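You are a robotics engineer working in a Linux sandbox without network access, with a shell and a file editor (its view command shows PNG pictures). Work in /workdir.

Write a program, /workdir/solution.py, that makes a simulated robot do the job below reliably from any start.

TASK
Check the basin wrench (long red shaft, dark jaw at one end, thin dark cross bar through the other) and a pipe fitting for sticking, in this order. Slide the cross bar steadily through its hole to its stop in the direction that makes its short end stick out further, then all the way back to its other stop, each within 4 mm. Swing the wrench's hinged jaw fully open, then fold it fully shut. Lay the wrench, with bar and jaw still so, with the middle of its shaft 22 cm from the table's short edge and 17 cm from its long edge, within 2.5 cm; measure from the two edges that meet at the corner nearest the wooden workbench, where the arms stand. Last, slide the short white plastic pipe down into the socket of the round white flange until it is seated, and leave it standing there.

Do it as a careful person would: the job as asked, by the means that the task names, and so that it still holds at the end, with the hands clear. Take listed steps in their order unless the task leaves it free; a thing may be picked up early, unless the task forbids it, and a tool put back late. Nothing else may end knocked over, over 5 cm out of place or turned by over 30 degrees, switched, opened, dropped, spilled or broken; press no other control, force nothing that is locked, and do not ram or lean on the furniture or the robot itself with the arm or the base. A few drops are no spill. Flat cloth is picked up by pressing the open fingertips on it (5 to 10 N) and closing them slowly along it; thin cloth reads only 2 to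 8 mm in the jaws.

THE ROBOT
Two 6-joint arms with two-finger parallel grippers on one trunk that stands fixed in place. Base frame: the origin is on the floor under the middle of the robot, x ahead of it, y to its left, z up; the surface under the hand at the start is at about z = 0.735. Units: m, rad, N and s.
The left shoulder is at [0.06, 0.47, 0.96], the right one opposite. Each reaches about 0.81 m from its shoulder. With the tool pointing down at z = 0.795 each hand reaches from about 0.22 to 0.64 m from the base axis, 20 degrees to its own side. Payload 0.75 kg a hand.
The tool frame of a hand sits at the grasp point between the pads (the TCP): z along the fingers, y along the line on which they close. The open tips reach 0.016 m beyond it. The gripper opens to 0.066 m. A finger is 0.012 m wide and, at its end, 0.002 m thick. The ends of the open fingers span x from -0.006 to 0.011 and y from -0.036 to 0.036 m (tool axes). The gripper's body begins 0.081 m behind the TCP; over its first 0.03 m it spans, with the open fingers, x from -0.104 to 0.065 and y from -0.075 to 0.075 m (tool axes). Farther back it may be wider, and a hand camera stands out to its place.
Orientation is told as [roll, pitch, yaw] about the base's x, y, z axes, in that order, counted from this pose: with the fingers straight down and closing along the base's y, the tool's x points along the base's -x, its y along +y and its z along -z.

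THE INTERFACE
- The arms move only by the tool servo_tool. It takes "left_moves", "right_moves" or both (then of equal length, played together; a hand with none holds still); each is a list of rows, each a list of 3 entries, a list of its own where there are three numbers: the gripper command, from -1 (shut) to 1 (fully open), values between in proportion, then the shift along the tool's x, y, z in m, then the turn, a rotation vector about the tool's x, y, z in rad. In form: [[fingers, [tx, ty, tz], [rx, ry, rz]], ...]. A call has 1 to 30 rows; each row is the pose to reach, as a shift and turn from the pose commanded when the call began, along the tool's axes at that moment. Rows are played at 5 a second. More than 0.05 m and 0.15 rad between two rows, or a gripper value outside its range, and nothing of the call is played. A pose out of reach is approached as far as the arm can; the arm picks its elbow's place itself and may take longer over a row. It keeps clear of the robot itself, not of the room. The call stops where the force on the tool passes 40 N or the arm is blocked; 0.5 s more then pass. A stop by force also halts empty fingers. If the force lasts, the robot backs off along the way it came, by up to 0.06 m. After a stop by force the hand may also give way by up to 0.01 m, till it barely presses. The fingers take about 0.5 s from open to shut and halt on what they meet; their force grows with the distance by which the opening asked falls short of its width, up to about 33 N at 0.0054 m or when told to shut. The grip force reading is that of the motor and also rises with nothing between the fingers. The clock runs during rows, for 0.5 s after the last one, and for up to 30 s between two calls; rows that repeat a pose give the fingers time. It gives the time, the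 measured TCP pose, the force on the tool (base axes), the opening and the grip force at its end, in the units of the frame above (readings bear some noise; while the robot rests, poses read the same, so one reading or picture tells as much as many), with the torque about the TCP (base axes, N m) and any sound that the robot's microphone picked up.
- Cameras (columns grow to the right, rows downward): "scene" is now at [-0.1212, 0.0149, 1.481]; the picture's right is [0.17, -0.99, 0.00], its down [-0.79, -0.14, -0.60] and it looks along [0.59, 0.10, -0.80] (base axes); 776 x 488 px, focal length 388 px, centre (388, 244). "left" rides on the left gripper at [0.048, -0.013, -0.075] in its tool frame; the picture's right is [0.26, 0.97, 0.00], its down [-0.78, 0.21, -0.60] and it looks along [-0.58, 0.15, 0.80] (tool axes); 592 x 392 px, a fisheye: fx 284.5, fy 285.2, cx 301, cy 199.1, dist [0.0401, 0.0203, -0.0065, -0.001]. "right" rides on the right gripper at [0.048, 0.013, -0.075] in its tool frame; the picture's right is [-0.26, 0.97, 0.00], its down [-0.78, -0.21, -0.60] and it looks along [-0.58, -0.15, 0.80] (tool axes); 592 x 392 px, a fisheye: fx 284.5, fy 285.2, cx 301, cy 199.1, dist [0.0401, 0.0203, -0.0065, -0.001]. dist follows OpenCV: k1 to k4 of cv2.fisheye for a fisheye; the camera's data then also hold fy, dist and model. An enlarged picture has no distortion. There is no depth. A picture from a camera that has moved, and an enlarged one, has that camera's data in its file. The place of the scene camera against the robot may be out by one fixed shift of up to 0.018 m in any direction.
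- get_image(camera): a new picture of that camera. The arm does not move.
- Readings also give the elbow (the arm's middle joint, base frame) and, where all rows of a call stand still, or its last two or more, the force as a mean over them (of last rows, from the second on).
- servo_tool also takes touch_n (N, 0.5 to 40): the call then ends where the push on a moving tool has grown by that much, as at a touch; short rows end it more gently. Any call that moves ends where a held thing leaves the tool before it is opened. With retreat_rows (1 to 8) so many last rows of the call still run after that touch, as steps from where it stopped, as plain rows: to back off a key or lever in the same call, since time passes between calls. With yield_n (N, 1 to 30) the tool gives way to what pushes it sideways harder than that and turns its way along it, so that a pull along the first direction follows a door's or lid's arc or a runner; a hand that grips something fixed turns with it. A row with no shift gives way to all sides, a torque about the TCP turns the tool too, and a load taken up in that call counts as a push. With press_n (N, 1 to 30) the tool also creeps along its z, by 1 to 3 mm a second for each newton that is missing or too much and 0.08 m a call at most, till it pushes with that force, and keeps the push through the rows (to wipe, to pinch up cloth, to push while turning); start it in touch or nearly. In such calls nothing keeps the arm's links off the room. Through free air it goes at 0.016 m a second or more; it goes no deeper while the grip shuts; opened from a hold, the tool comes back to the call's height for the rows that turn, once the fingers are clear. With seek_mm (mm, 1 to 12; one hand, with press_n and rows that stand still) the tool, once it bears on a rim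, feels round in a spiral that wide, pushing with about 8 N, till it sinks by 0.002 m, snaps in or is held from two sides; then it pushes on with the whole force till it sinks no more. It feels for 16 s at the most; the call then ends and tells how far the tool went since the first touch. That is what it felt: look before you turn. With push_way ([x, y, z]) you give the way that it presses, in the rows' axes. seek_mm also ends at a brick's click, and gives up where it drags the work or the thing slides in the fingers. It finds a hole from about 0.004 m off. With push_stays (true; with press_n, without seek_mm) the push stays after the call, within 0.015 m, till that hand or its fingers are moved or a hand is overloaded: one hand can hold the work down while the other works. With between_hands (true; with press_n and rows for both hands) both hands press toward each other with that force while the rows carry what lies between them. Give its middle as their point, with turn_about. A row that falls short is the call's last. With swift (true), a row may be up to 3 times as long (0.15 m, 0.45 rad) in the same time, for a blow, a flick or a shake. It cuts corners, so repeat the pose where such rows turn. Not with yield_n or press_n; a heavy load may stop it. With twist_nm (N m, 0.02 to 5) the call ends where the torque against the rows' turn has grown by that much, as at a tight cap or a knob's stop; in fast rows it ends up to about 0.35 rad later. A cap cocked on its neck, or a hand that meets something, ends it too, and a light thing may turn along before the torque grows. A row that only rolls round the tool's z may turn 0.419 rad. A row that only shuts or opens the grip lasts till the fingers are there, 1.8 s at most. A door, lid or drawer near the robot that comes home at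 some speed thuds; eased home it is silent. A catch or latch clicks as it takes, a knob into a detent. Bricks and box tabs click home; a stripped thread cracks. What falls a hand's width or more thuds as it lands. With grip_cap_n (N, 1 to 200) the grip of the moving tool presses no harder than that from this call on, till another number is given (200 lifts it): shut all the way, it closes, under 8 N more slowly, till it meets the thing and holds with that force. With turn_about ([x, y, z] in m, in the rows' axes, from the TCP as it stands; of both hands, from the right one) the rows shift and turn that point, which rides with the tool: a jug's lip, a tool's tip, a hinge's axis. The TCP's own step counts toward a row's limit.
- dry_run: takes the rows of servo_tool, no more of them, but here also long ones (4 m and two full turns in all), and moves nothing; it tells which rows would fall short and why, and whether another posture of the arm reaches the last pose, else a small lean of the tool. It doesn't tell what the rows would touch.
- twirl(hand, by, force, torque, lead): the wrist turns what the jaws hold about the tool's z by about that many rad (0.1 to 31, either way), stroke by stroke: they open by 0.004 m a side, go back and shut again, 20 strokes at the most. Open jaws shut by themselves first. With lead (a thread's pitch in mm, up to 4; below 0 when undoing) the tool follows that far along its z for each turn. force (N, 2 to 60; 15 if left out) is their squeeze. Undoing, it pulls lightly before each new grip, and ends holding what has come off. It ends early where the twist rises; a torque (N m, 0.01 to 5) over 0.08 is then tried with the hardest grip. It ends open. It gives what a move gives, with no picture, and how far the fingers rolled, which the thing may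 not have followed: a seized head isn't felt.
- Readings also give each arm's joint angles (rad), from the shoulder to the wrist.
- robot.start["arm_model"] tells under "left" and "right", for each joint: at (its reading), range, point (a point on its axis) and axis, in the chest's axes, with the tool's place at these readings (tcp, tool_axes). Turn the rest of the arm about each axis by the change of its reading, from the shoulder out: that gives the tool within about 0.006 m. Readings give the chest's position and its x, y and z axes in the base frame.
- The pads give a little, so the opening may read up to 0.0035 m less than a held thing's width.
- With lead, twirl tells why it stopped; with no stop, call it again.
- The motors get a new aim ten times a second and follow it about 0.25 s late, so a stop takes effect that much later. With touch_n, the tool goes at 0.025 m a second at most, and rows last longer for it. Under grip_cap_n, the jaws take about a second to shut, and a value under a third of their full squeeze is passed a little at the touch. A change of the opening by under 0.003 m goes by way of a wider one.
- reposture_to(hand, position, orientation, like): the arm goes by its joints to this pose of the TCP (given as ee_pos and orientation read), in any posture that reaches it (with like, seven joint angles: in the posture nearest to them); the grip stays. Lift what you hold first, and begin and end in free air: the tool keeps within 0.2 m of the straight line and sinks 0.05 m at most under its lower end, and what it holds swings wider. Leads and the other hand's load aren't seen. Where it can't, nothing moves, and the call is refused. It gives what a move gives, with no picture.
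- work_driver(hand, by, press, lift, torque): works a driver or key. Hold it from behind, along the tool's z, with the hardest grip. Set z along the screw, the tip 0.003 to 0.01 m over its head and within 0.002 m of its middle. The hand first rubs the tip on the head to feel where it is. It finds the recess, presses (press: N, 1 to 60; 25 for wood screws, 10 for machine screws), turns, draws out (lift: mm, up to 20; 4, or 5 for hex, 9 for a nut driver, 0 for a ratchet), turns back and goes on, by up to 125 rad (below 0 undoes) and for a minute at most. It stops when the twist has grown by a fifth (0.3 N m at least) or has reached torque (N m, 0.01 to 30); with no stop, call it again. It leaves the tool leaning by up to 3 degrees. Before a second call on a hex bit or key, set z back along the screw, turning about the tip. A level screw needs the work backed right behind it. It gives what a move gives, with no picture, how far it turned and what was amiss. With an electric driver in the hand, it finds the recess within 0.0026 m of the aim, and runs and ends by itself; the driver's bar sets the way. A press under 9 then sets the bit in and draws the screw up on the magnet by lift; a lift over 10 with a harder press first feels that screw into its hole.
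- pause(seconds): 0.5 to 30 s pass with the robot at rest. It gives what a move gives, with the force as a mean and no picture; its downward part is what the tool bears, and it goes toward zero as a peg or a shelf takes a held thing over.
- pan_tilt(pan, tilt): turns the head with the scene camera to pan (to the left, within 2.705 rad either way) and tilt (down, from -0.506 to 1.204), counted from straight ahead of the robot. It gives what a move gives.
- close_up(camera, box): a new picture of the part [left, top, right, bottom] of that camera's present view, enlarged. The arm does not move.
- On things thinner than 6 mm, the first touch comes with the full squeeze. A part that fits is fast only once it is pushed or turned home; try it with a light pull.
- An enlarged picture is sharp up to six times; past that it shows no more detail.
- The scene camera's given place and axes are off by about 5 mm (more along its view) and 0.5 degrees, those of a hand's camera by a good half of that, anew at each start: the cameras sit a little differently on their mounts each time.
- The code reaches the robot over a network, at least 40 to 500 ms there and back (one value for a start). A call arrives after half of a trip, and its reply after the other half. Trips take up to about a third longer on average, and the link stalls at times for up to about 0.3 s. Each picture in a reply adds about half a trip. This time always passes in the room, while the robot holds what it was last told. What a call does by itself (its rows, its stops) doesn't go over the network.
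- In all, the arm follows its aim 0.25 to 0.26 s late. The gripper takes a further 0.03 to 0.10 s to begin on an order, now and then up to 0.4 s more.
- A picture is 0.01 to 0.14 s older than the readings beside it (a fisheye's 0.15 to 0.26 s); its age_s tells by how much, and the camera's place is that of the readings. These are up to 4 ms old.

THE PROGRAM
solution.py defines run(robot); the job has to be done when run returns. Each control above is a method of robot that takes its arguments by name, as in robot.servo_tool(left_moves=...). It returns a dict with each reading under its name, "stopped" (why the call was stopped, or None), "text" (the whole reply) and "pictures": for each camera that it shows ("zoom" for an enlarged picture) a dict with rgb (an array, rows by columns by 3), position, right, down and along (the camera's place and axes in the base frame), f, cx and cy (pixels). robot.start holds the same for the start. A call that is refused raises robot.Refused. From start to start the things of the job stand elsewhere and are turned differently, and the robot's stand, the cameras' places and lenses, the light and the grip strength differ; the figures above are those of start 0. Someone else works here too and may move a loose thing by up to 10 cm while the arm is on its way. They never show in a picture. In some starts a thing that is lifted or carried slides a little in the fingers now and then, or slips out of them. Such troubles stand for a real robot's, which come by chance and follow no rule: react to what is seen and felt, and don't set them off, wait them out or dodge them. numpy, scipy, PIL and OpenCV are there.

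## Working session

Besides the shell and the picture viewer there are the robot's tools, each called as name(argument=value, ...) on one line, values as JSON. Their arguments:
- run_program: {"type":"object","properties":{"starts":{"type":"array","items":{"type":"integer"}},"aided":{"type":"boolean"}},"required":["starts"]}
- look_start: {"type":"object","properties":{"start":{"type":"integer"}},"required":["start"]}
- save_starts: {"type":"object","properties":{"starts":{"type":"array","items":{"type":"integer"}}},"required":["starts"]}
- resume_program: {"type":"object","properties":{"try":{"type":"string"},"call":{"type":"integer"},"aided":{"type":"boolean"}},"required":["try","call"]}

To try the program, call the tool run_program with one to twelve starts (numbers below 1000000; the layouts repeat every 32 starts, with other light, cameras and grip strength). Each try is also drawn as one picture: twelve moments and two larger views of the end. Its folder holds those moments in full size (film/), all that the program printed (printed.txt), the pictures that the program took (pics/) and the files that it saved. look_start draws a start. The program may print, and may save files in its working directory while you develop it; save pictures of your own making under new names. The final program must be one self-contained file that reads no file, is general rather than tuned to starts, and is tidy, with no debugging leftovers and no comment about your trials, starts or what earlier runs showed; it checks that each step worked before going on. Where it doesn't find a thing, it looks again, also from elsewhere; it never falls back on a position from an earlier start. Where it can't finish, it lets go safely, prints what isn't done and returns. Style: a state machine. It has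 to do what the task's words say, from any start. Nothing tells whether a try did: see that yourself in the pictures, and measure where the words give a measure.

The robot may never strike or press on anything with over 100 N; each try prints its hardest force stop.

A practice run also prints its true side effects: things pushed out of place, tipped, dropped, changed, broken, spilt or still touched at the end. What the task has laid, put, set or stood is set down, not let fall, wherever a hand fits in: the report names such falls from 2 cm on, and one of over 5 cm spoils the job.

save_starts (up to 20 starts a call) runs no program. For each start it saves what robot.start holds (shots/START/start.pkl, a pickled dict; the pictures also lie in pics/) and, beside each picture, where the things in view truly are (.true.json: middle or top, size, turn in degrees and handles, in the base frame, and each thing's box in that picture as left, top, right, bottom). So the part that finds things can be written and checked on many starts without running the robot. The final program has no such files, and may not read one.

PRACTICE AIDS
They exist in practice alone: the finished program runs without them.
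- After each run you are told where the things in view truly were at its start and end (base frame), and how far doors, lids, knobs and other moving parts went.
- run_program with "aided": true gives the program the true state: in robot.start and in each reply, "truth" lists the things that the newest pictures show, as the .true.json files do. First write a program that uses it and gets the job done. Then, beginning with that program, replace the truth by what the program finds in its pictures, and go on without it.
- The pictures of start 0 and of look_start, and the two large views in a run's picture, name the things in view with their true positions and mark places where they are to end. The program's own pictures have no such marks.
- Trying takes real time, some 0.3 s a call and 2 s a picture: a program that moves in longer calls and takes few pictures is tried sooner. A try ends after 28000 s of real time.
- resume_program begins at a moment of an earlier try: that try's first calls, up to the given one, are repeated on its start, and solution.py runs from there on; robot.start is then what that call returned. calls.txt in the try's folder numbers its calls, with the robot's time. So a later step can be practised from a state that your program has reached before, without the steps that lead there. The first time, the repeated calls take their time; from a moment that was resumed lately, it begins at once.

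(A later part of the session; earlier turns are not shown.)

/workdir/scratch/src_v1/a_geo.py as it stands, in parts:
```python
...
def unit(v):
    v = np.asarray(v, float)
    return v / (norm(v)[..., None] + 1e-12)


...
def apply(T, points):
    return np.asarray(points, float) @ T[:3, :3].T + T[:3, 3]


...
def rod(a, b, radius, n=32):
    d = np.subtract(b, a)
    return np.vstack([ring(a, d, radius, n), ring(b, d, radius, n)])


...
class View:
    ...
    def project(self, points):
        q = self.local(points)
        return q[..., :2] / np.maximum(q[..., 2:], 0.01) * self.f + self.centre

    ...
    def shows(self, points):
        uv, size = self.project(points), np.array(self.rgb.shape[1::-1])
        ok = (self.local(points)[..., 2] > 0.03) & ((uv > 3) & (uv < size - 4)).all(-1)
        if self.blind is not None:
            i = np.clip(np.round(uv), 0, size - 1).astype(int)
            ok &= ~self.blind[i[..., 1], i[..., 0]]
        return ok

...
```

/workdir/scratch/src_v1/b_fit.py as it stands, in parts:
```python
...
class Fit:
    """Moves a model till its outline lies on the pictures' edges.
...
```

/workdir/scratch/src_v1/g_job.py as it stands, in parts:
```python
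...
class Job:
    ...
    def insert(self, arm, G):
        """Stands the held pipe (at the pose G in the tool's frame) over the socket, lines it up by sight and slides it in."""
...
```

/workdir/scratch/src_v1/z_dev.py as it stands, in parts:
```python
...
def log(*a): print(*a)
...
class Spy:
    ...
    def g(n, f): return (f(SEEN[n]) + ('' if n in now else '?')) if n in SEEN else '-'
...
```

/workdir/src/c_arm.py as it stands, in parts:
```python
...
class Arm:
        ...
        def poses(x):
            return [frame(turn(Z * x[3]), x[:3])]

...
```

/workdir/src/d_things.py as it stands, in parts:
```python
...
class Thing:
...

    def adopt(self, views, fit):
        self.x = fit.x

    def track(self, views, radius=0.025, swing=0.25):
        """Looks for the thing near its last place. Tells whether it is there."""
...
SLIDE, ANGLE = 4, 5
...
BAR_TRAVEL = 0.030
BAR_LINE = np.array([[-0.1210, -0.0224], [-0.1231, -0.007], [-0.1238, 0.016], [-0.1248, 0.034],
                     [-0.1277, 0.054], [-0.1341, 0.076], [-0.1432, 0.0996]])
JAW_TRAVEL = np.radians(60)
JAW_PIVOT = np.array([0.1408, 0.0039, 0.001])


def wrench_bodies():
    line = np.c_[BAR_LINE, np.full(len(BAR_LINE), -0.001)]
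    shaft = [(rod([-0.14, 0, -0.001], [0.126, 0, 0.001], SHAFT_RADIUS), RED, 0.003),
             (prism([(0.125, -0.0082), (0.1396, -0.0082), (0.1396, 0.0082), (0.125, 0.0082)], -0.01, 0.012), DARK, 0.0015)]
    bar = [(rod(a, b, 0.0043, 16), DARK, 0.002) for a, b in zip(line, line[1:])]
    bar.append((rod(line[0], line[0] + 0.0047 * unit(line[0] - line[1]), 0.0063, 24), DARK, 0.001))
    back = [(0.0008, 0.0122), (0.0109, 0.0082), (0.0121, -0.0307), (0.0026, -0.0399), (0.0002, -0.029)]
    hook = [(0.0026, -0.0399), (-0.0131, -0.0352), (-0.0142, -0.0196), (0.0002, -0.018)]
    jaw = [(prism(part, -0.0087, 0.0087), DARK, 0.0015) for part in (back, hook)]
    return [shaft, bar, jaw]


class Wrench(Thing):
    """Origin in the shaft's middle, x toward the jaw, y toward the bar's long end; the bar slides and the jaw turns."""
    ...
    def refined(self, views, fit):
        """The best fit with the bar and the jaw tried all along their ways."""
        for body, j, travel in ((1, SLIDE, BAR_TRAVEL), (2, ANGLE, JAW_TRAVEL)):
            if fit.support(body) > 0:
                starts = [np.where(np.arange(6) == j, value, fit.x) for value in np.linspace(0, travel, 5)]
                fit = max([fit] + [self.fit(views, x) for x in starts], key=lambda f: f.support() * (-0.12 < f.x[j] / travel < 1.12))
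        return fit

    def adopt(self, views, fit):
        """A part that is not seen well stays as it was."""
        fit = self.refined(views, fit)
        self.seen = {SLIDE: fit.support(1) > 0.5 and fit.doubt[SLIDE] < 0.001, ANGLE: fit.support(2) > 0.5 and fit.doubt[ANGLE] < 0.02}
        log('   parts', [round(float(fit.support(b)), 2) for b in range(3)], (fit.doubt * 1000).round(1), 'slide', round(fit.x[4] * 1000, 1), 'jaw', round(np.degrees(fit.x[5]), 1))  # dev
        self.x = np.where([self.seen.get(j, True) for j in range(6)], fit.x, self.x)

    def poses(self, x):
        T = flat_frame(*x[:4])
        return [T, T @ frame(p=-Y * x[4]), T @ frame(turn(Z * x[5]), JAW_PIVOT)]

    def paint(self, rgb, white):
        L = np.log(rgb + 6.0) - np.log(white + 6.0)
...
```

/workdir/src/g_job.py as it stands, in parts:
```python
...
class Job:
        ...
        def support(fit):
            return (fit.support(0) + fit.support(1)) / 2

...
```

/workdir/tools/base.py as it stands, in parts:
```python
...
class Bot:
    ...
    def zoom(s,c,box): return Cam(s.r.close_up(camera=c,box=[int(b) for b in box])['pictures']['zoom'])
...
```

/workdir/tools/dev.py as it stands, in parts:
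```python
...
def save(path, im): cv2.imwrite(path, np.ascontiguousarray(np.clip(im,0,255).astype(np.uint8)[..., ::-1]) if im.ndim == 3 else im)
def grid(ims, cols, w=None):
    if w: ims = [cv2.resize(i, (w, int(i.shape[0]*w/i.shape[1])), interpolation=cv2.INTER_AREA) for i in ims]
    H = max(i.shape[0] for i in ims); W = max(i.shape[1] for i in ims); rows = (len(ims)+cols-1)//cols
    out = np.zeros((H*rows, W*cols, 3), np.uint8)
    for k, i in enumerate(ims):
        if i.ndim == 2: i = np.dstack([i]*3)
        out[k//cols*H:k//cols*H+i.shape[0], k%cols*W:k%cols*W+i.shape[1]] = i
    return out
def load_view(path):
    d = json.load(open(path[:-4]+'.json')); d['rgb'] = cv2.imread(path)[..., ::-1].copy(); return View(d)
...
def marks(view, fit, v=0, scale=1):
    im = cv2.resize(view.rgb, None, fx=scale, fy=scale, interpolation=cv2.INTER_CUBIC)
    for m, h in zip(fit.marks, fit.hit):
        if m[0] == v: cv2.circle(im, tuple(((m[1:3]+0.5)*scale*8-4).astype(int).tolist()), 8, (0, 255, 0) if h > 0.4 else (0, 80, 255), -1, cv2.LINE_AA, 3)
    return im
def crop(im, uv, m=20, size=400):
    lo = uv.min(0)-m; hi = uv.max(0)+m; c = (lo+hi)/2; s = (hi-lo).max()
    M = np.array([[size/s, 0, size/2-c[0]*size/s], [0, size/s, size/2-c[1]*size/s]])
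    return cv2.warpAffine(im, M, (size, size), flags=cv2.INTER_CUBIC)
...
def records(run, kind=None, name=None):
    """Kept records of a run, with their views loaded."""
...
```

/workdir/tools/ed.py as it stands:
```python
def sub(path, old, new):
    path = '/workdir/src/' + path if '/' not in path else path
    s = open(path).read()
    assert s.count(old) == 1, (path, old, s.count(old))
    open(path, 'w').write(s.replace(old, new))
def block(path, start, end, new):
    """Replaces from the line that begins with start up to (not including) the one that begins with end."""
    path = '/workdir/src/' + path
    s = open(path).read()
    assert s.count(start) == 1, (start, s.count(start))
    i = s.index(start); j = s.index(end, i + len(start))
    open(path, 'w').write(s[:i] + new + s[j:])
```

```bash
cd /workdir && grep -n -B3 -A8 "left the tool" runs/031_start28/trace.txt | cut -c1-330; cat tools/dev.py; cat scratch/t1.py
```

```text
110-110 servo_tool {} t=219.7 left p=[0.3083, 0.2894, 0.7755] o=[-0.214, -0.588, 2.592] F=[3.2, -2.0, 5.5] T=[0.32, 0.29, -0.02] w=0.0419 g=0.1 
111-111 servo_tool {} t=221.2 left p=[0.3076, 0.2894, 0.7647] o=[-0.22, -0.597, 2.595] F=[-9.9, 9.5, 7.6] T=[-0.04, 0.14, 0.05] w=0.0419 g=0.0 
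112-112 servo_tool {} t=222.8 left p=[0.3081, 0.2888, 0.7643] o=[-0.223, -0.594, 2.595] F=[-6.5, 7.2, 7.0] T=[0.26, 0.28, 0.09] w=0.0205 g=24.2 
113:113 servo_tool {} t=225.4 left p=[0.3079, 0.2877, 0.7977] o=[-0.222, -0.594, 2.592] F=[-4.3, 3.4, 0.9] T=[-0.24, -0.24, 0.01] w=0.0 g=18.6 stopped in row 7 (left hand): the held thing left the tool; the commanded pose is now the measured one
114-114 servo_tool {} t=226.4 left p=[0.308, 0.2875, 0.7976] o=[-0.22, -0.594, 2.59] F=[-3.9, 2.8, -4.8] T=[-0.01, 0.01, -0.01] w=0.0 g=18.2 
115-115 servo_tool {} t=228.2 left p=[0.3084, 0.2872, 0.7979] o=[-0.218, -0.592, 2.59] F=[-0.1, -0.2, -4.8] T=[0.15, 0.05, -0.01] w=0.0299 g=0.1 
116-116 servo_tool {} t=229.3 left p=[0.3086, 0.2871, 0.798] o=[-0.218, -0.59, 2.59] F=[-2.0, 0.7, -3.4] T=[0.03, -0.06, 0.0] w=0.0299 g=0.0 
117-117 servo_tool {} t=230.7 left p=[0.3089, 0.2868, 0.7982] o=[-0.218, -0.588, 2.59] F=[0.8, -0.6, -4.3] T=[0.16, 0.04, -0.02] w=0.0452 g=0.0 
118-118 servo_tool {} t=231.8 left p=[0.3091, 0.2867, 0.7983] o=[-0.218, -0.588, 2.59] F=[-0.9, 0.8, -5.6] T=[0.04, -0.06, -0.02] w=0.0452 g=0.0 
119-119 servo_tool {} t=233.4 left p=[0.3093, 0.2863, 0.7984] o=[-0.218, -0.586, 2.59] F=[0.2, -0.9, -4.1] T=[0.18, 0.08, -0.03] w=0.0599 g=0.0 
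120-120 servo_tool {} t=235.4 left p=[0.3098, 0.2847, 0.8569] o=[-0.215, -0.571, 2.601] F=[-0.7, 0.7, -10.9] T=[-0.2, -0.47, 0.06] w=0.0599 g=0.1 
121-121 servo_tool {} t=236.9 left p=[0.3102, 0.2844, 0.8573] o=[-0.215, -0.569, 2.601] F=[-1.4, 0.9, -8.7] T=[-0.26, -0.39, 0.11] w=0.0658 g=0.1 
import sys, glob, json, os
for _f in sorted(glob.glob('/workdir/src/[a-z]_*.py')): exec(compile(''.join('\n' if l.endswith('# final\n') else l for l in open(_f)), _f, 'exec'))
def save(path, im): cv2.imwrite(path, np.ascontiguousarray(np.clip(im,0,255).astype(np.uint8)[..., ::-1]) if im.ndim == 3 else im)
def grid(ims, cols, w=None):
    if w: ims = [cv2.resize(i, (w, int(i.shape[0]*w/i.shape[1])), interpolation=cv2.INTER_AREA) for i in ims]
    H = max(i.shape[0] for i in ims); W = max(i.shape[1] for i in ims); rows = (len(ims)+cols-1)//cols
    out = np.zeros((H*rows, W*cols, 3), np.uint8)
    for k, i in enumerate(ims):
        if i.ndim == 2: i = np.dstack([i]*3)
        out[k//cols*H:k//cols*H+i.shape[0], k%cols*W:k%cols*W+i.shape[1]] = i
    return out
def load_view(path):
    d = json.load(open(path[:-4]+'.json')); d['rgb'] = cv2.imread(path)[..., ::-1].copy(); return View(d)
def ortho(view, T, xr, yr, res):
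    xs = np.arange(xr[0], xr[1], res); ys = np.arange(yr[1], yr[0], -res); A, B = np.meshgrid(xs, ys)
    uv = view.project(apply(T, np.dstack([A, B, 0*A]))).astype(np.float32)
    return cv2.remap(view.rgb, uv[..., 0], uv[..., 1], cv2.INTER_CUBIC)
def marks(view, fit, v=0, scale=1):
    im = cv2.resize(view.rgb, None, fx=scale, fy=scale, interpolation=cv2.INTER_CUBIC)
    for m, h in zip(fit.marks, fit.hit):
        if m[0] == v: cv2.circle(im, tuple(((m[1:3]+0.5)*scale*8-4).astype(int).tolist()), 8, (0, 255, 0) if h > 0.4 else (0, 80, 255), -1, cv2.LINE_AA, 3)
    return im
def crop(im, uv, m=20, size=400):
    lo = uv.min(0)-m; hi = uv.max(0)+m; c = (lo+hi)/2; s = (hi-lo).max()
    M = np.array([[size/s, 0, size/2-c[0]*size/s], [0, size/s, size/2-c[1]*size/s]])
    return cv2.warpAffine(im, M, (size, size), flags=cv2.INTER_CUBIC)
def views_of(run, key='views'):
    D = pickle.load(open(f'/workdir/runs/{run}/log.pkl','rb')); out = []
    for d in D[key]:
        v = View.__new__(View); v.__dict__.update(d); v.white = whiteness(v.rgb); out.append(v)
    return out, D

_PICS = {}
def records(run, kind=None, name=None):
    """Kept records of a run, with their views loaded."""
    run = glob.glob(f'/workdir/runs/{run}*')[0]
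    out = []
    if run not in _PICS:
        _PICS[run] = [(p, json.load(open(p[:-4] + '.json'))) for p in sorted(glob.glob(run + '/pics/*zoom.png'))]
    for r in pickle.load(open(run + '/log.pkl', 'rb')):
        if (kind and r['kind'] != kind) or (name and r.get('name') != name): continue
        views = []
        for m in r['views']:
            v = View.__new__(View); v.__dict__.update(m); v.features = None; v.rgb = None
            for p, j in _PICS[run]:
                if abs(j['f'] - m['f']) < 0.2 and norm(np.array(j['position']) - m['told'][:3, 3]) < 0.0003 and norm(np.array(j['along']) - m['told'][:3, 2]) < 0.002:
                    rgb = cv2.imread(p)[..., ::-1].copy()
                    if int(rgb.astype(np.int64).sum()) == m['sum']: v.rgb, v.path = rgb, p; break
            if v.rgb is None: continue
            if m['blind'] is not None: v.blind = np.unpackbits(m['blind'])[:v.rgb[..., 0].size].reshape(v.rgb.shape[:2]) > 0
            views.append(v)
        out.append({**r, 'views': views, 'run': os.path.basename(run)})
    return out
import sys; sys.path.insert(0,'tools')
from dev import *
log=lambda *a:None
THINGS={'basin wrench':Wrench,'white pipe':Pipe,'flange':Flange}
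def show(r,size=420):
    th=THINGS[r['name']](); th.x=r['x'].copy()
    ok=th.track(r['views'],r['radius'])
    fit=th.fit(r['views'],th.x)
    im=marks(r['views'][0],fit)
    im=cv2.resize(im,(size,int(size*im.shape[0]/im.shape[1])),interpolation=cv2.INTER_AREA)
    txt=f"{ok} "+' '.join('%.2f'%fit.support(b) for b in range(len(th.bodies)))+(' s%.1f j%.1f'%(th.x[4]*1000,np.degrees(th.x[5])) if r['name']=='basin wrench' else '')
    cv2.putText(im,txt,(4,16),0,0.5,(255,255,0),1,cv2.LINE_AA)
    return im
```

```bash
cd /workdir && cat > scratch/b1.py <<'EOF'
import sys; sys.path.insert(0,'tools'); sys.path.insert(0,'scratch')
from dev import *
import dev
dev.log=lambda *a:None
R=[r for r in records(sys.argv[1],'track','basin wrench') if r['views']]
ims=[]
for k in map(int,sys.argv[2:]):
    r=R[k]; v=r['views'][0]
    th=Wrench(); th.x=r['x'].copy(); th.track(r['views'],r['radius'])
    true=r['truth']['wrench cross bar']['now']
    for s in (true-0.0045,true):
        fit=Fit(r['views'],th.bodies,th.poses,np.r_[th.x[:4],s,th.x[5]],np.r_[th.spread[:4],0,th.spread[5]],th.reaches)
        print(k,s,[round(float(fit.support(b)),2) for b in range(3)],fit.support())
        im=marks(v,fit,scale=2)
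        uv=v.project(apply(th.pose,[[-0.145,-0.065,0],[-0.1,-0.065,0],[-0.145,0.08,0],[-0.1,0.08,0]]))*2
        ims.append(crop(im,uv,10,640))
save('scratch/o.png',grid(ims,2))
EOF
python3 - <<'EOF'
import sys; sys.path.insert(0,'/workdir/tools')
from dev import *
R=[r for r in records('031_start2/','track','basin wrench') if r['views']] if 0 else None
EOF
ls runs | grep 031; python3 scratch/b1.py 031_start2/ 4 5 2>&1 | tail -5
```

```text
031_start2
031_start28
031_start5
031_start7
                  ~~~~~~~^^^^^^^^^^^^^^^^^^^^^^^^^^^^^^^^^^^^
  File "/workdir/tools/dev.py", line 40, in records
    for r in pickle.load(open(run + '/log.pkl', 'rb')):
                         ~~~~^^^^^^^^^^^^^^^^^^^^^^^^
FileNotFoundError: [Errno 2] No such file or directory: '/workdir/runs/031_start2/film/log.pkl'
```

```bash
cd /workdir && sed -i "s|run = glob.glob(f'/workdir/runs/{run}\*')\[0\]|run = sorted(glob.glob(f'/workdir/runs/{run}*'))[0]|" tools/dev.py && sed -i 's/^dev.log=.*$/dev.log=lambda *a:None/' scratch/b1.py && python3 - <<'EOF'
import sys; sys.path.insert(0,'/workdir/tools')
from dev import *
R=[r for r in records('031_start2','track','basin wrench') if r['views']]
for k,r in enumerate(R): print(k,r['x'].round(4),r['truth']['wrench cross bar']['now'],r['views'][0].path[-25:])
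EOF
```

```text
0 [0.3664 0.1739 0.744  0.8037 0.0074 0.0101] 0.008 _start2/pics/011_zoom.png
1 [0.3663 0.1739 0.744  0.8041 0.0074 0.0084] 0.008 _start2/pics/036_zoom.png
2 [0.3663 0.1738 0.744  0.8041 0.0074 0.0084] 0.008 _start2/pics/016_zoom.png
3 [0.3663 0.1738 0.744  0.8041 0.0074 0.0084] 0.008 _start2/pics/039_zoom.png
4 [0.3663 0.1739 0.744  0.8041 0.0074 0.0081] 0.008 _start2/pics/063_zoom.png
5 [0.3663 0.1739 0.744  0.8041 0.0074 0.0081] 0.008 _start2/pics/044_zoom.png
6 [0.3663 0.1739 0.744  0.8041 0.0074 0.0081] 0.008 _start2/pics/070_zoom.png
7 [0.3663 0.1739 0.744  0.8041 0.0074 0.0076] 0.008 _start2/pics/075_zoom.png
8 [0.3662 0.1742 0.744  0.8049 0.03   0.0076] 0.03 _start2/pics/089_zoom.png
9 [0.3672 0.1727 0.744  0.8295 0.0256 0.0076] 0.03 _start2/pics/091_zoom.png
10 [0.367  0.1728 0.744  0.8302 0.03   0.0076] 0.03 _start2/pics/105_zoom.png
11 [0.3705 0.1669 0.744  0.8736 0.0258 0.0076] 0.03 _start2/pics/109_zoom.png
12 [0.3709 0.1677 0.744  0.8637 0.03   0.0076] 0.03 _start2/pics/122_zoom.png
13 [0.3723 0.166  0.744  0.8806 0.0304 0.0076] 0.03 _start2/pics/126_zoom.png
14 [0.3719 0.1653 0.744  0.8925 0.     0.0076] 0.0 _start2/pics/139_zoom.png
15 [ 0.3723  0.1656  0.744   0.8855 -0.0002  0.0076] 0.0 _start2/pics/142_zoom.png
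16 [ 0.3719  0.1655  0.744   0.882  -0.0002  1.0472] 0.0 _start2/pics/151_zoom.png
17 [ 0.3719  0.1655  0.744   0.882  -0.0002  1.0472] 0.0 _start2/pics/152_zoom.png
18 [ 0.3772  0.1614  0.744   0.9275 -0.0006  0.    ] 0.0 _start2/pics/158_zoom.png
19 [ 0.374   0.1641  0.744   0.889  -0.0006 -0.0242] 0.0 _start2/pics/180_zoom.png
20 [ 0.3827  0.0761  0.744   1.089  -0.0006 -0.0242] 0.0 _start2/pics/198_zoom.png
21 [ 0.3845  0.0748  0.744   1.0838 -0.0006 -0.0242] 0.0 _start2/pics/201_zoom.png
22 [ 0.3846  0.073   0.744   1.0885 -0.0007  0.0068] 0.0 _start2/pics/205_zoom.png
23 [ 0.3846  0.073   0.744   1.0884 -0.0007  0.0075] 0.0 _start2/pics/236_zoom.png
```

```bash
cd /workdir && python3 scratch/b1.py 031_start2 8 12 | grep -v "^   "
```

```text
8 0.0255 [0.53, 0.74, 0.0] 0.62987614
8 0.03 [0.53, 0.69, 0.0] 0.60279965
12 0.0255 [0.8, 0.89, 0.0] 0.8629679
12 0.03 [0.81, 0.93, 0.0] 0.8948271
```

View /workdir/scratch/o.png

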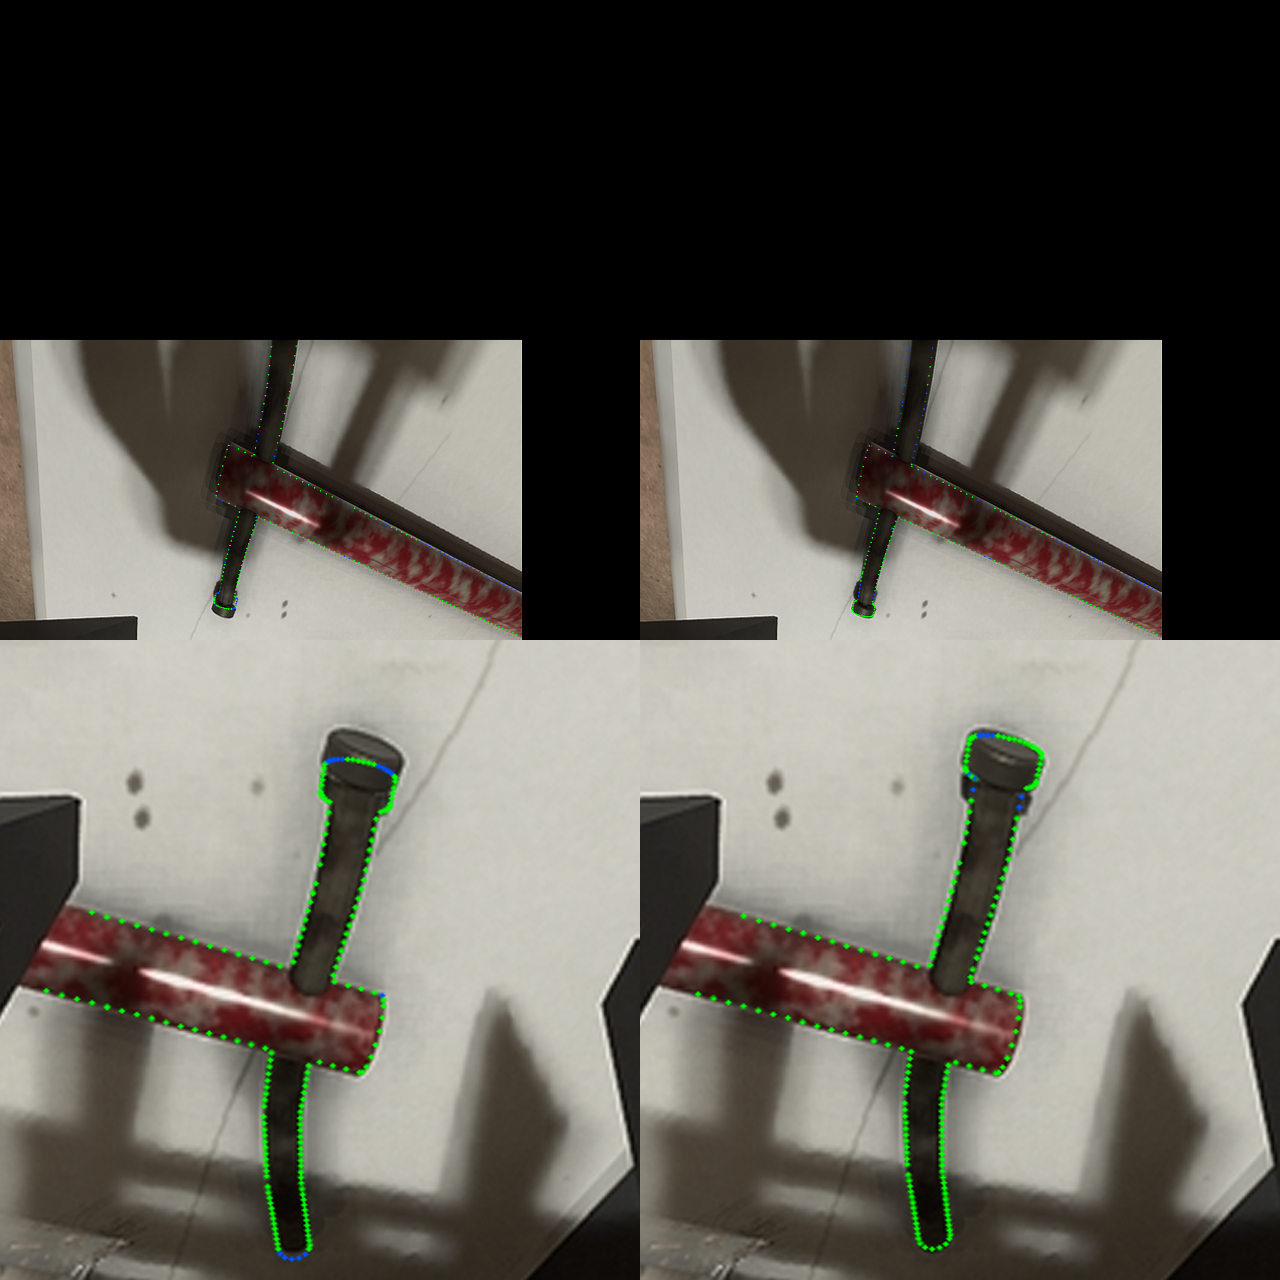

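```bash
cd /workdir && cat > scratch/b2.py <<'EOF'
import sys; sys.path.insert(0,'tools'); sys.path.insert(0,'scratch')
from dev import *
ims=[]
for run,ks in (('031_start2',(8,12,14)),('031_start7',(8,9,10)),('030_start18',(9,12))):
  R=[r for r in records(run,'track','basin wrench') if r['views']]
  for k in ks:
    r=R[k]; v=r['views'][0]
    th=Wrench(); th.x=r['x'].copy(); th.track(r['views'],r['radius'])
    true=r['truth']['wrench cross bar']['now']
    th.x[4]=true
    P=th.poses(th.x)[1]
    uv=v.project(apply(P,[[-0.132,-0.032,0],[-0.11,-0.032,0],[-0.132,-0.01,0],[-0.11,-0.01,0]]))
    ims.append(np.clip((crop(v.rgb,uv,2,300)/255.)**0.6*255,0,255).astype(np.uint8))
save('scratch/o.png',grid(ims,4))
EOF
python3 scratch/b2.py | grep -v "^   "
```

```text
(no output)
```

View /workdir/scratch/o.png

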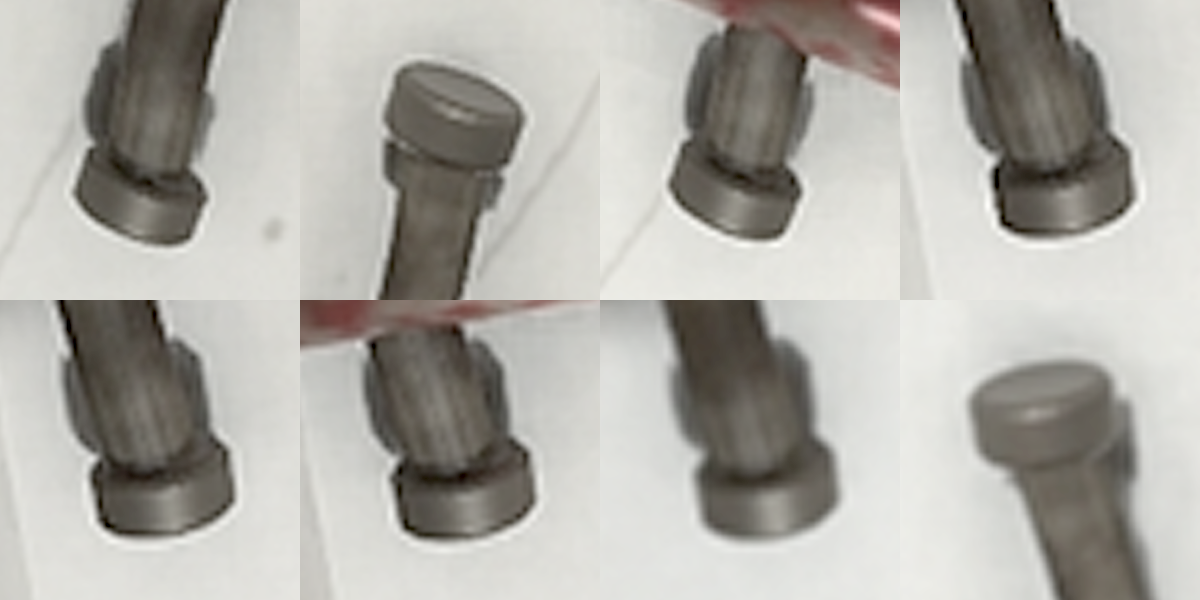

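```bash
cd /workdir && cat > scratch/b3.py <<'EOF'
import sys; sys.path.insert(0,'tools'); sys.path.insert(0,'scratch')
import dev
from dev import *
dev.__dict__['log']=lambda *a:None
out=[]
for run in sys.argv[1:]:
  R=[r for r in records(run,'track','basin wrench') if r['views']]
  row=[]
  for k,r in enumerate(R):
    if len(r['views'])>1: continue
    th=Wrench(); th.x=r['x'].copy()
    if not th.track(r['views'],r['radius']): row.append('%d:X'%k); continue
    t=r['truth']
    e=(th.x[4]-t['wrench cross bar']['now'])*1000; j=np.degrees(th.x[5])-t['wrench jaw']['now']
    s=''
    if th.seen[SLIDE]: out.append(e); s+='s%.1f'%e if abs(e)>1.3 else ''
    if th.seen[ANGLE] and abs(j)>3: s+='j%.0f'%j
    if s: row.append('%d:%s'%(k,s))
  print(run,len(R),' '.join(row),flush=True)
out=np.array(out); print(len(out),np.median(out).round(2),(abs(out)>1.3).sum())
EOF
time python3 scratch/b3.py 031_start2 031_start5 031_start7 031_start28 030_start18 030_start22 030_start1 | grep -v "^   "
```

```text
031_start2 24 8:s-4.4 9:s-4.5 10:s-4.2 16:X
031_start5 30 4:s-1.5 9:X 15:s-5.0 16:s-4.7 19:s-4.8
031_start7 19 
031_start28 17 
030_start18 25 8:s-5.0 9:s-4.9 10:s-4.9 20:s-3.5j6
030_start22 22 11:X 12:X
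030_start1 19 10:j-7
98 -0.65 11
real	1m55.919s
user	1m55.695s
sys	0m1.580s
```

```bash
cd /workdir && cat tools/ed.py && python3 - <<'EOF'
import sys; sys.path.insert(0,'tools')
from ed import *
sub('d_things.py','''                fit = max([fit] + [self.fit(views, x) for x in starts], key=lambda f: f.support() * (-0.12 < f.x[j] / travel < 1.12))
        return fit
''','''                fit = max([fit] + [self.fit(views, x) for x in starts],
                          key=lambda f: (f.support() + 0.15 * self.cap_contrast(views[0], f.x)) * (-0.12 < f.x[j] / travel < 1.12))
        return fit

    def cap_contrast(self, view, x):
        """How much lighter it is past the bar's cap than on it, from 0 to 1. By edges alone, the cap's shadow passes for the cap."""
        T = self.poses(x)[1]
        end, way = apply(T, CAP_END), T[:3, :3] @ unit(CAP_END - BAR_AXIS[0])
        slant = min(0.9, abs(unit(end - view.eye) @ way))
        points = end + np.outer(CAP_RADIUS * np.tan(np.arcsin(slant)) + np.array([-0.002, 0.002]), way)
        if not view.shows(points).all():
            return 0.5
        on, past = (np.log(cv2.getRectSubPix(view.rgb, (3, 3), uv.tolist()).mean() + 6) for uv in view.project(points))
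        return np.clip((past - on) / 0.5, 0, 1)
''')
sub('d_things.py','''BAR_LINE = np.array([[-0.1210, -0.0224], [-0.1231, -0.007], [-0.1238, 0.016], [-0.1248, 0.034],
                     [-0.1277, 0.054], [-0.1341, 0.076], [-0.1432, 0.0996]])
''','''BAR_LINE = np.array([[-0.1210, -0.0224], [-0.1231, -0.007], [-0.1238, 0.016], [-0.1248, 0.034],
                     [-0.1277, 0.054], [-0.1341, 0.076], [-0.1432, 0.0996]])
BAR_AXIS = np.c_[BAR_LINE, np.full(len(BAR_LINE), -0.001)]
CAP_END, CAP_RADIUS = BAR_AXIS[0] + 0.0047 * unit(BAR_AXIS[0] - BAR_AXIS[1]), 0.0063
''')
sub('d_things.py','''    line = np.c_[BAR_LINE, np.full(len(BAR_LINE), -0.001)]
''','')
sub('d_things.py','zip(line, line[1:])]','zip(BAR_AXIS, BAR_AXIS[1:])]')
sub('d_things.py','rod(line[0], line[0] + 0.0047 * unit(line[0] - line[1]), 0.0063, 24)','rod(BAR_AXIS[0], CAP_END, CAP_RADIUS, 24)')
EOF
(python3 scratch/b3.py 031_start2 031_start5 031_start7 | grep -v "^   " > scratch/o1.txt &  python3 scratch/b3.py 031_start28 030_start18 030_start22 030_start1 | grep -v "^   " > scratch/o2.txt; wait); cat scratch/o1.txt scratch/o2.txt
```

```text
def sub(path, old, new):
    path = '/workdir/src/' + path if '/' not in path else path
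    s = open(path).read()
    assert s.count(old) == 1, (path, old, s.count(old))
    open(path, 'w').write(s.replace(old, new))
def block(path, start, end, new):
    """Replaces from the line that begins with start up to (not including) the one that begins with end."""
    path = '/workdir/src/' + path
    s = open(path).read()
    assert s.count(start) == 1, (start, s.count(start))
    i = s.index(start); j = s.index(end, i + len(start))
    open(path, 'w').write(s[:i] + new + s[j:])
031_start2 24 8:s-4.4 9:s-4.5 10:s-4.2 16:X
031_start5 30 4:s-1.5 9:X 15:s-5.0 16:s-4.7 19:s-4.8
031_start7 19 
45 -0.63 7
031_start28 17 
030_start18 25 8:s-5.0 9:s-4.9 10:s-4.9 20:s-3.5j6
030_start22 22 11:X 12:X
030_start1 19 10:j-7
51 -0.67 4
```

View /workdir/runs/031_start5/film.png

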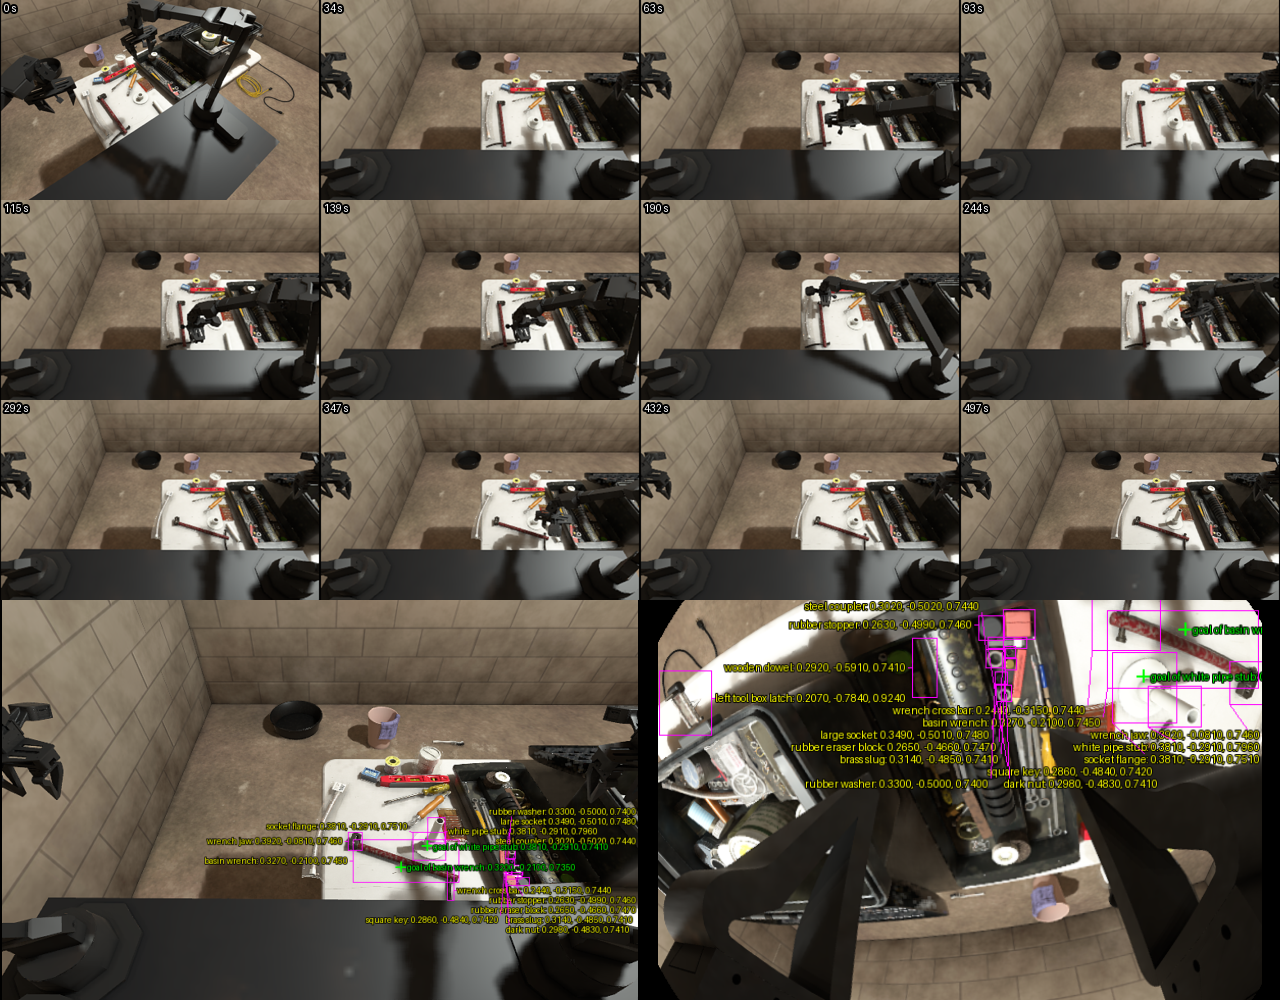

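```bash
cd /workdir && python3 - <<'EOF'
import sys; sys.path.insert(0,'tools')
from ed import *
sub('d_things.py','''                fit = max([fit] + [self.fit(views, x) for x in starts],
                          key=lambda f: (f.support() + 0.15 * self.cap_contrast(views[0], f.x)) * (-0.12 < f.x[j] / travel < 1.12))
        return fit
''','''                fit = max([fit] + [self.fit(views, x) for x in starts], key=lambda f: f.support() * (-0.12 < f.x[j] / travel < 1.12))
        further = Fit(views, self.bodies, self.poses, fit.x + 0.0045 * (np.arange(6) == SLIDE), self.spread, (0.0015, 0.001))
        return max(fit, further, key=lambda f: f.support() + 0.15 * self.cap_contrast(views[0], f.x))
''')
EOF
(python3 scratch/b3.py 031_start2 031_start5 031_start7 | grep -v "^   " > scratch/o1.txt &  python3 scratch/b3.py 031_start28 030_start18 030_start22 030_start1 | grep -v "^   " > scratch/o2.txt; wait); cat scratch/o1.txt scratch/o2.txt; awk '$1>=112 && $1<=130' runs/031_start5/trace.txt | cut -c1-200; ls runs/031_start5/ | head -30
```

```text
031_start2 24 8:s-4.4 9:s-4.5 10:s-4.2 16:X
031_start5 30 4:s-1.5 9:X 15:s-5.0 16:s-4.7 19:s-4.8
031_start7 19 
45 -0.63 7
031_start28 17 
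030_start18 25 8:s-5.0 9:s-4.9 10:s-4.9 20:s-3.5j6
030_start22 22 11:X 12:X
030_start1 19 10:j-7
53 -0.68 4
112 servo_tool {} t=261.6 right p=[0.3709, -0.1087, 0.7534] o=[0.028, 0.0, -0.035] F=[-8.3, -8.0, 6.0] T=[-0.38, 0.24, -0.05] w=0.0297 g=0.1 
113 servo_tool {} t=263.4 right p=[0.3714, -0.1083, 0.7533] o=[0.03, -0.002, -0.033] F=[-2.2, -1.9, 8.5] T=[-0.26, 0.35, -0.02] w=0.0166 g=32.9 
114 servo_tool {} t=265.2 right p=[0.3728, -0.1066, 0.7727] o=[0.038, -0.009, -0.033] F=[9.1, 11.4, -16.5] T=[0.33, -0.27, -0.02] w=0.0166 g=33.1 
115 servo_tool {} t=267.2 right p=[0.3722, -0.1072, 0.8016] o=[0.031, 0.0, -0.032] F=[-0.9, -0.2, -16.6] T=[0.28, -0.26, -0.01] w=0.0166 g=32.7 
116 servo_tool {} t=273.0 right p=[0.3377, -0.2067, 0.8088] o=[-0.004, -0.072, 1.046] F=[22.6, 19.5, -10.0] T=[-0.24, 0.41, -1.58] w=0.0289 g=33.1 
117 servo_tool {} t=276.6 right p=[0.321, -0.2158, 0.7572] o=[0.007, -0.007, 1.183] F=[-3.0, -4.1, 8.1] T=[-0.06, -0.06, -0.29] w=0.0167 g=32.8 
118 servo_tool {} t=278.4 right p=[0.3256, -0.2114, 0.7554] o=[0.002, -0.019, 1.188] F=[-14.3, -11.3, 20.5] T=[-0.35, 0.34, -0.03] w=0.0167 g=32.6 
119 servo_tool {} t=279.6 right p=[0.3257, -0.2111, 0.7555] o=[0.002, -0.019, 1.194] F=[5.3, 4.2, 2.8] T=[0.18, -0.07, -0.33] w=0.0167 g=33.2 
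120 servo_tool {} t=281.8 right p=[0.3253, -0.2109, 0.7556] o=[0.002, -0.019, 1.195] F=[-2.1, 0.1, 0.0] T=[-0.02, -0.07, 0.05] w=0.0298 g=0.1 
121 servo_tool {} t=283.8 right p=[0.3224, -0.213, 0.8072] o=[0.007, -0.009, 1.224] F=[-0.6, -1.1, -10.1] T=[0.33, -0.31, -0.02] w=0.0298 g=0.1 
122 servo_tool {} t=285.6 right p=[0.3223, -0.2118, 0.8083] o=[0.011, -0.012, 1.224] F=[0.7, 1.4, -9.9] T=[0.23, -0.31, 0.04] w=0.0659 g=0.0 
123 close_up {'camera': 'right', 'box': [60, 0, 540, 330]} t=None 0.80 times; it has an f, cx and cy of its own
124 servo_tool {} t=292.3 right p=[0.2994, -0.5368, 1.0511] o=[0.01, -0.023, 0.007] F=[-9.3, 4.1, -7.6] T=[-0.03, -0.46, 0.02] w=0.0659 g=0.0 
125 close_up {'camera': 'scene', 'box': [398, 251, 614, 413]} t=None 3.01 times; it has an f, cx and cy of its own
126 servo_tool {} t=298.4 right p=[0.2891, -0.3224, 0.8531] o=[0.014, -0.012, 0.496] F=[3.4, 0.1, 6.8] T=[-0.31, 0.34, 0.09] w=0.0659 g=0.0 
127 close_up {'camera': 'right', 'box': [60, 0, 540, 330]} t=None 0.80 times; it has an f, cx and cy of its own
128 servo_tool {} t=302.8 right p=[0.3756, -0.0915, 0.8489] o=[0.021, -0.016, 0.817] F=[-11.7, -14.2, 0.2] T=[0.38, -0.2, -0.05] w=0.0659 g=0.2 
129 close_up {'camera': 'right', 'box': [60, 0, 540, 330]} t=None 0.80 times; it has an f, cx and cy of its own
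130 servo_tool {} t=309.9 right p=[0.2942, -0.5378, 1.0512] o=[0.021, -0.035, -0.011] F=[-0.5, 0.9, 1.7] T=[-0.22, -0.35, -0.01] w=0.0659 g=0.1 
calls.txt
ck_030_survey.pkl
ck_036_slide_bar_out.pkl
ck_051_slide_bar_back.pkl
ck_065_swing_jaw.pkl
ck_083_lay_wrench.pkl
ck_123_check_wrench.pkl
ck_129_survey.pkl
ck_136_slide_bar_back.pkl
ck_151_swing_jaw.pkl
ck_168_lay_wrench.pkl
ck_186_check_wrench.pkl
ck_188_survey.pkl
ck_194_seat_pipe.pkl
ck_206_find_socket.pkl
ck_210_enter_socket.pkl
ck_213_push_home.pkl
ck_219_check_all.pkl
film
film.png
log.pkl
pics
printed.txt
solution.py
trace.txt
```

```bash
cd /workdir && cat > scratch/b4.py <<'EOF'
import sys; sys.path.insert(0,'tools'); sys.path.insert(0,'scratch')
import dev
from dev import *
R=[r for r in records('031_start2','track','basin wrench') if r['views']]
r=R[8]; v=r['views'][0]
th=Wrench(); th.x=r['x'].copy(); th.track(r['views'],r['radius'])
for s in np.arange(0.022,0.035,0.0015):
    f=Fit([v],th.bodies,th.poses,np.r_[th.x[:4],s,th.x[5]],th.spread,(0.0015,0.001))
    print(round(s,4),f.x[4].round(4),f.support(),f.support(1),th.cap_contrast(v,f.x))
EOF
python3 scratch/b4.py; ls runs/031_start5/pics | head -40 | tr '\n' ' '
```

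```text
   track basin wrench 0.37 [0.54, 0.73, 0.0] [ 1.  -1.4  0.  24.5 -4.4  0. ]
   parts [0.54, 0.73, 0.0] [  0.1   0.1   0.    1.3   0.2 100. ] slide 25.6 jaw 0.4
0.022 0.0232 0.56903857 0.6176481 0.0
0.0235 0.0256 0.62956667 0.7332302 1.0
0.025 0.0256 0.6304037 0.73513454 1.0
0.0265 0.0256 0.622563 0.7254737 1.0
0.028 0.0302 0.60823596 0.6892282 1.0
0.0295 0.0302 0.6210041 0.7157222 1.0
0.031 0.0302 0.6176363 0.70831484 1.0
0.0325 0.0302 0.6216919 0.7169149 1.0
0.034 0.0302 0.59273326 0.6644293 1.0
000_left.json 000_left.png 000_right.json 000_right.png 000_scene.json 000_scene.png 005_zoom.json 005_zoom.png 006_zoom.json 006_zoom.png 007_zoom.json 007_zoom.png 008_zoom.json 008_zoom.png 009_zoom.json 009_zoom.png 011_zoom.json 011_zoom.png 013_zoom.json 013_zoom.png 016_zoom.json 016_zoom.png 018_zoom.json 018_zoom.png 021_zoom.json 021_zoom.png 023_zoom.json 023_zoom.png 026_zoom.json 026_zoom.png 028_zoom.json 028_zoom.png 031_zoom.json 031_zoom.png 033_zoom.json 033_zoom.png 037_zoom.json 037_zoom.png 039_zoom.json 039_zoom.png 
```

```bash
cd /workdir && python3 - <<'EOF'
import sys; sys.path.insert(0,'tools')
from ed import *
block('d_things.py','''        further = Fit(views''','''    def adopt(self, views, fit):
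        """A part''','''        further = Fit(views, self.bodies, self.poses, fit.x + CAP_LENGTH * (np.arange(6) == SLIDE), self.spread, (0.0015, 0.001))
        log('further', round(further.x[4] - fit.x[4], 4), round(float(further.support() - fit.support()), 3), round(float(further.support(1) - fit.support(1)), 3), round(fit.x[4], 4))  # dev
        return further if further.support() > fit.support() - 0.03 else fit

''')
sub('d_things.py','''"""The best fit with the bar and the jaw tried all along their ways."""''','''"""The best fit with the bar and the jaw tried all along their ways. The shadow under the bar's cap passes for the cap,
        so a fit one cap further out wins if it is nearly as good."""''')
sub('d_things.py','''BAR_AXIS = np.c_[BAR_LINE, np.full(len(BAR_LINE), -0.001)]
CAP_END, CAP_RADIUS = BAR_AXIS[0] + 0.0047 * unit(BAR_AXIS[0] - BAR_AXIS[1]), 0.0063
''','''CAP_LENGTH = 0.0047
''')
sub('d_things.py','''def wrench_bodies():
''','''def wrench_bodies():
    line = np.c_[BAR_LINE, np.full(len(BAR_LINE), -0.001)]
''')
sub('d_things.py','zip(BAR_AXIS, BAR_AXIS[1:])]','zip(line, line[1:])]')
sub('d_things.py','rod(BAR_AXIS[0], CAP_END, CAP_RADIUS, 24)','rod(line[0], line[0] + CAP_LENGTH * unit(line[0] - line[1]), 0.0063, 24)')
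EOF
cat > scratch/b3.py <<'EOF'
import sys; sys.path.insert(0,'tools'); sys.path.insert(0,'scratch')
import dev
from dev import *
L=[]
dev.__dict__['log']=lambda *a:L.append(a) if a[0]=='further' else None
out=[]; G=[]
for run in sys.argv[1:]:
  R=[r for r in records(run,'track','basin wrench') if r['views']]
  row=[]
  for k,r in enumerate(R):
    if len(r['views'])>1: continue
    th=Wrench(); th.x=r['x'].copy()
    if not th.track(r['views'],r['radius']): row.append('%d:X'%k); continue
    t=r['truth']
    e=(th.x[4]-t['wrench cross bar']['now'])*1000; j=np.degrees(th.x[5])-t['wrench jaw']['now']
    s=''
    if th.seen[SLIDE]:
        out.append(e); s+='s%.1f'%e if abs(e)>1.3 else ''
        if L and L[-1][1]>0.002: G.append((round(L[-1][4]*1000-t['wrench cross bar']['now']*1000),)+L[-1][2:4])
    if th.seen[ANGLE] and abs(j)>3: s+='j%.0f'%j
    if s: row.append('%d:%s'%(k,s))
  print(run,len(R),' '.join(row),flush=True)
out=np.array(out); print(len(out),np.median(out).round(2),(abs(out)>1.3).sum()); print(sorted(G,key=lambda g:-g[1]))
EOF
(python3 scratch/b3.py 031_start2 031_start5 031_start7 | grep -v "^   " > scratch/o1.txt &  python3 scratch/b3.py 031_start28 030_start18 030_start22 030_start1 | grep -v "^   " > scratch/o2.txt; wait); cat scratch/o1.txt scratch/o2.txt
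```

```text
031_start2 24 16:X
031_start5 30 4:s-1.5 9:X
031_start7 19 
45 -0.53 1
[(-4, -0.003, -0.015), (-5, -0.006, 0.025), (-5, -0.007, -0.038), (-4, -0.011, -0.025), (-4, -0.023, -0.057), (-5, -0.028, -0.026), (-2, -0.086, -0.238), (-1, -0.099, -0.278), (-1, -0.108, -0.234), (-1, -0.127, -0.214), (-1, -0.214, -0.383), (-1, -0.225, -0.407)]
031_start28 17 
030_start18 25 20:s-3.5j6
030_start22 22 11:X 12:X
030_start1 19 10:j-9
53 -0.64 1
[(-5, -0.004, -0.016), (-5, -0.008, -0.02), (-5, -0.023, 0.053), (-1, -0.062, -0.203), (-4, -0.067, -0.224), (-1, -0.069, -0.297), (0, -0.073, -0.208), (0, -0.074, -0.199), (-1, -0.075, -0.223), (0, -0.076, -0.205), (-1, -0.137, -0.292), (0, -0.146, -0.282), (-1, -0.158, -0.389), (-1, -0.192, -0.457)]
```

```bash
cd /workdir && cat > scratch/s1.py <<'EOF'
import sys; sys.path.insert(0,'tools')
from dev import *
ims=[]
for run in ('031_start5','031_start28','031_start2','030_start18'):
    v=load_view(sorted(glob.glob(f'runs/{run}/pics/*zoom.png'))[0])
    g=cv2.GaussianBlur(v.rgb,(0,0),1).astype(float).mean(2)
    im=v.rgb.copy()
    for x,c in ((0.15,(255,0,0)),(0.17,(0,255,0))):
        for y in np.arange(-0.6,0.6,0.02):
            cv2.circle(im,v.project([x,y,0.835]).round().astype(int).tolist(),1,c,-1)
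    ims.append(im[250:]); print(v.eye, v.rgb.shape)
save('scratch/o.png',grid(ims,1))
EOF
python3 scratch/s1.py
```

```text
[-0.1146  0.      1.4878] (488, 776, 3)
[-0.1146 -0.      1.4876] (488, 776, 3)
[-0.1146 -0.0002  1.4877] (488, 776, 3)
[-0.1145 -0.0003  1.4878] (488, 776, 3)
```

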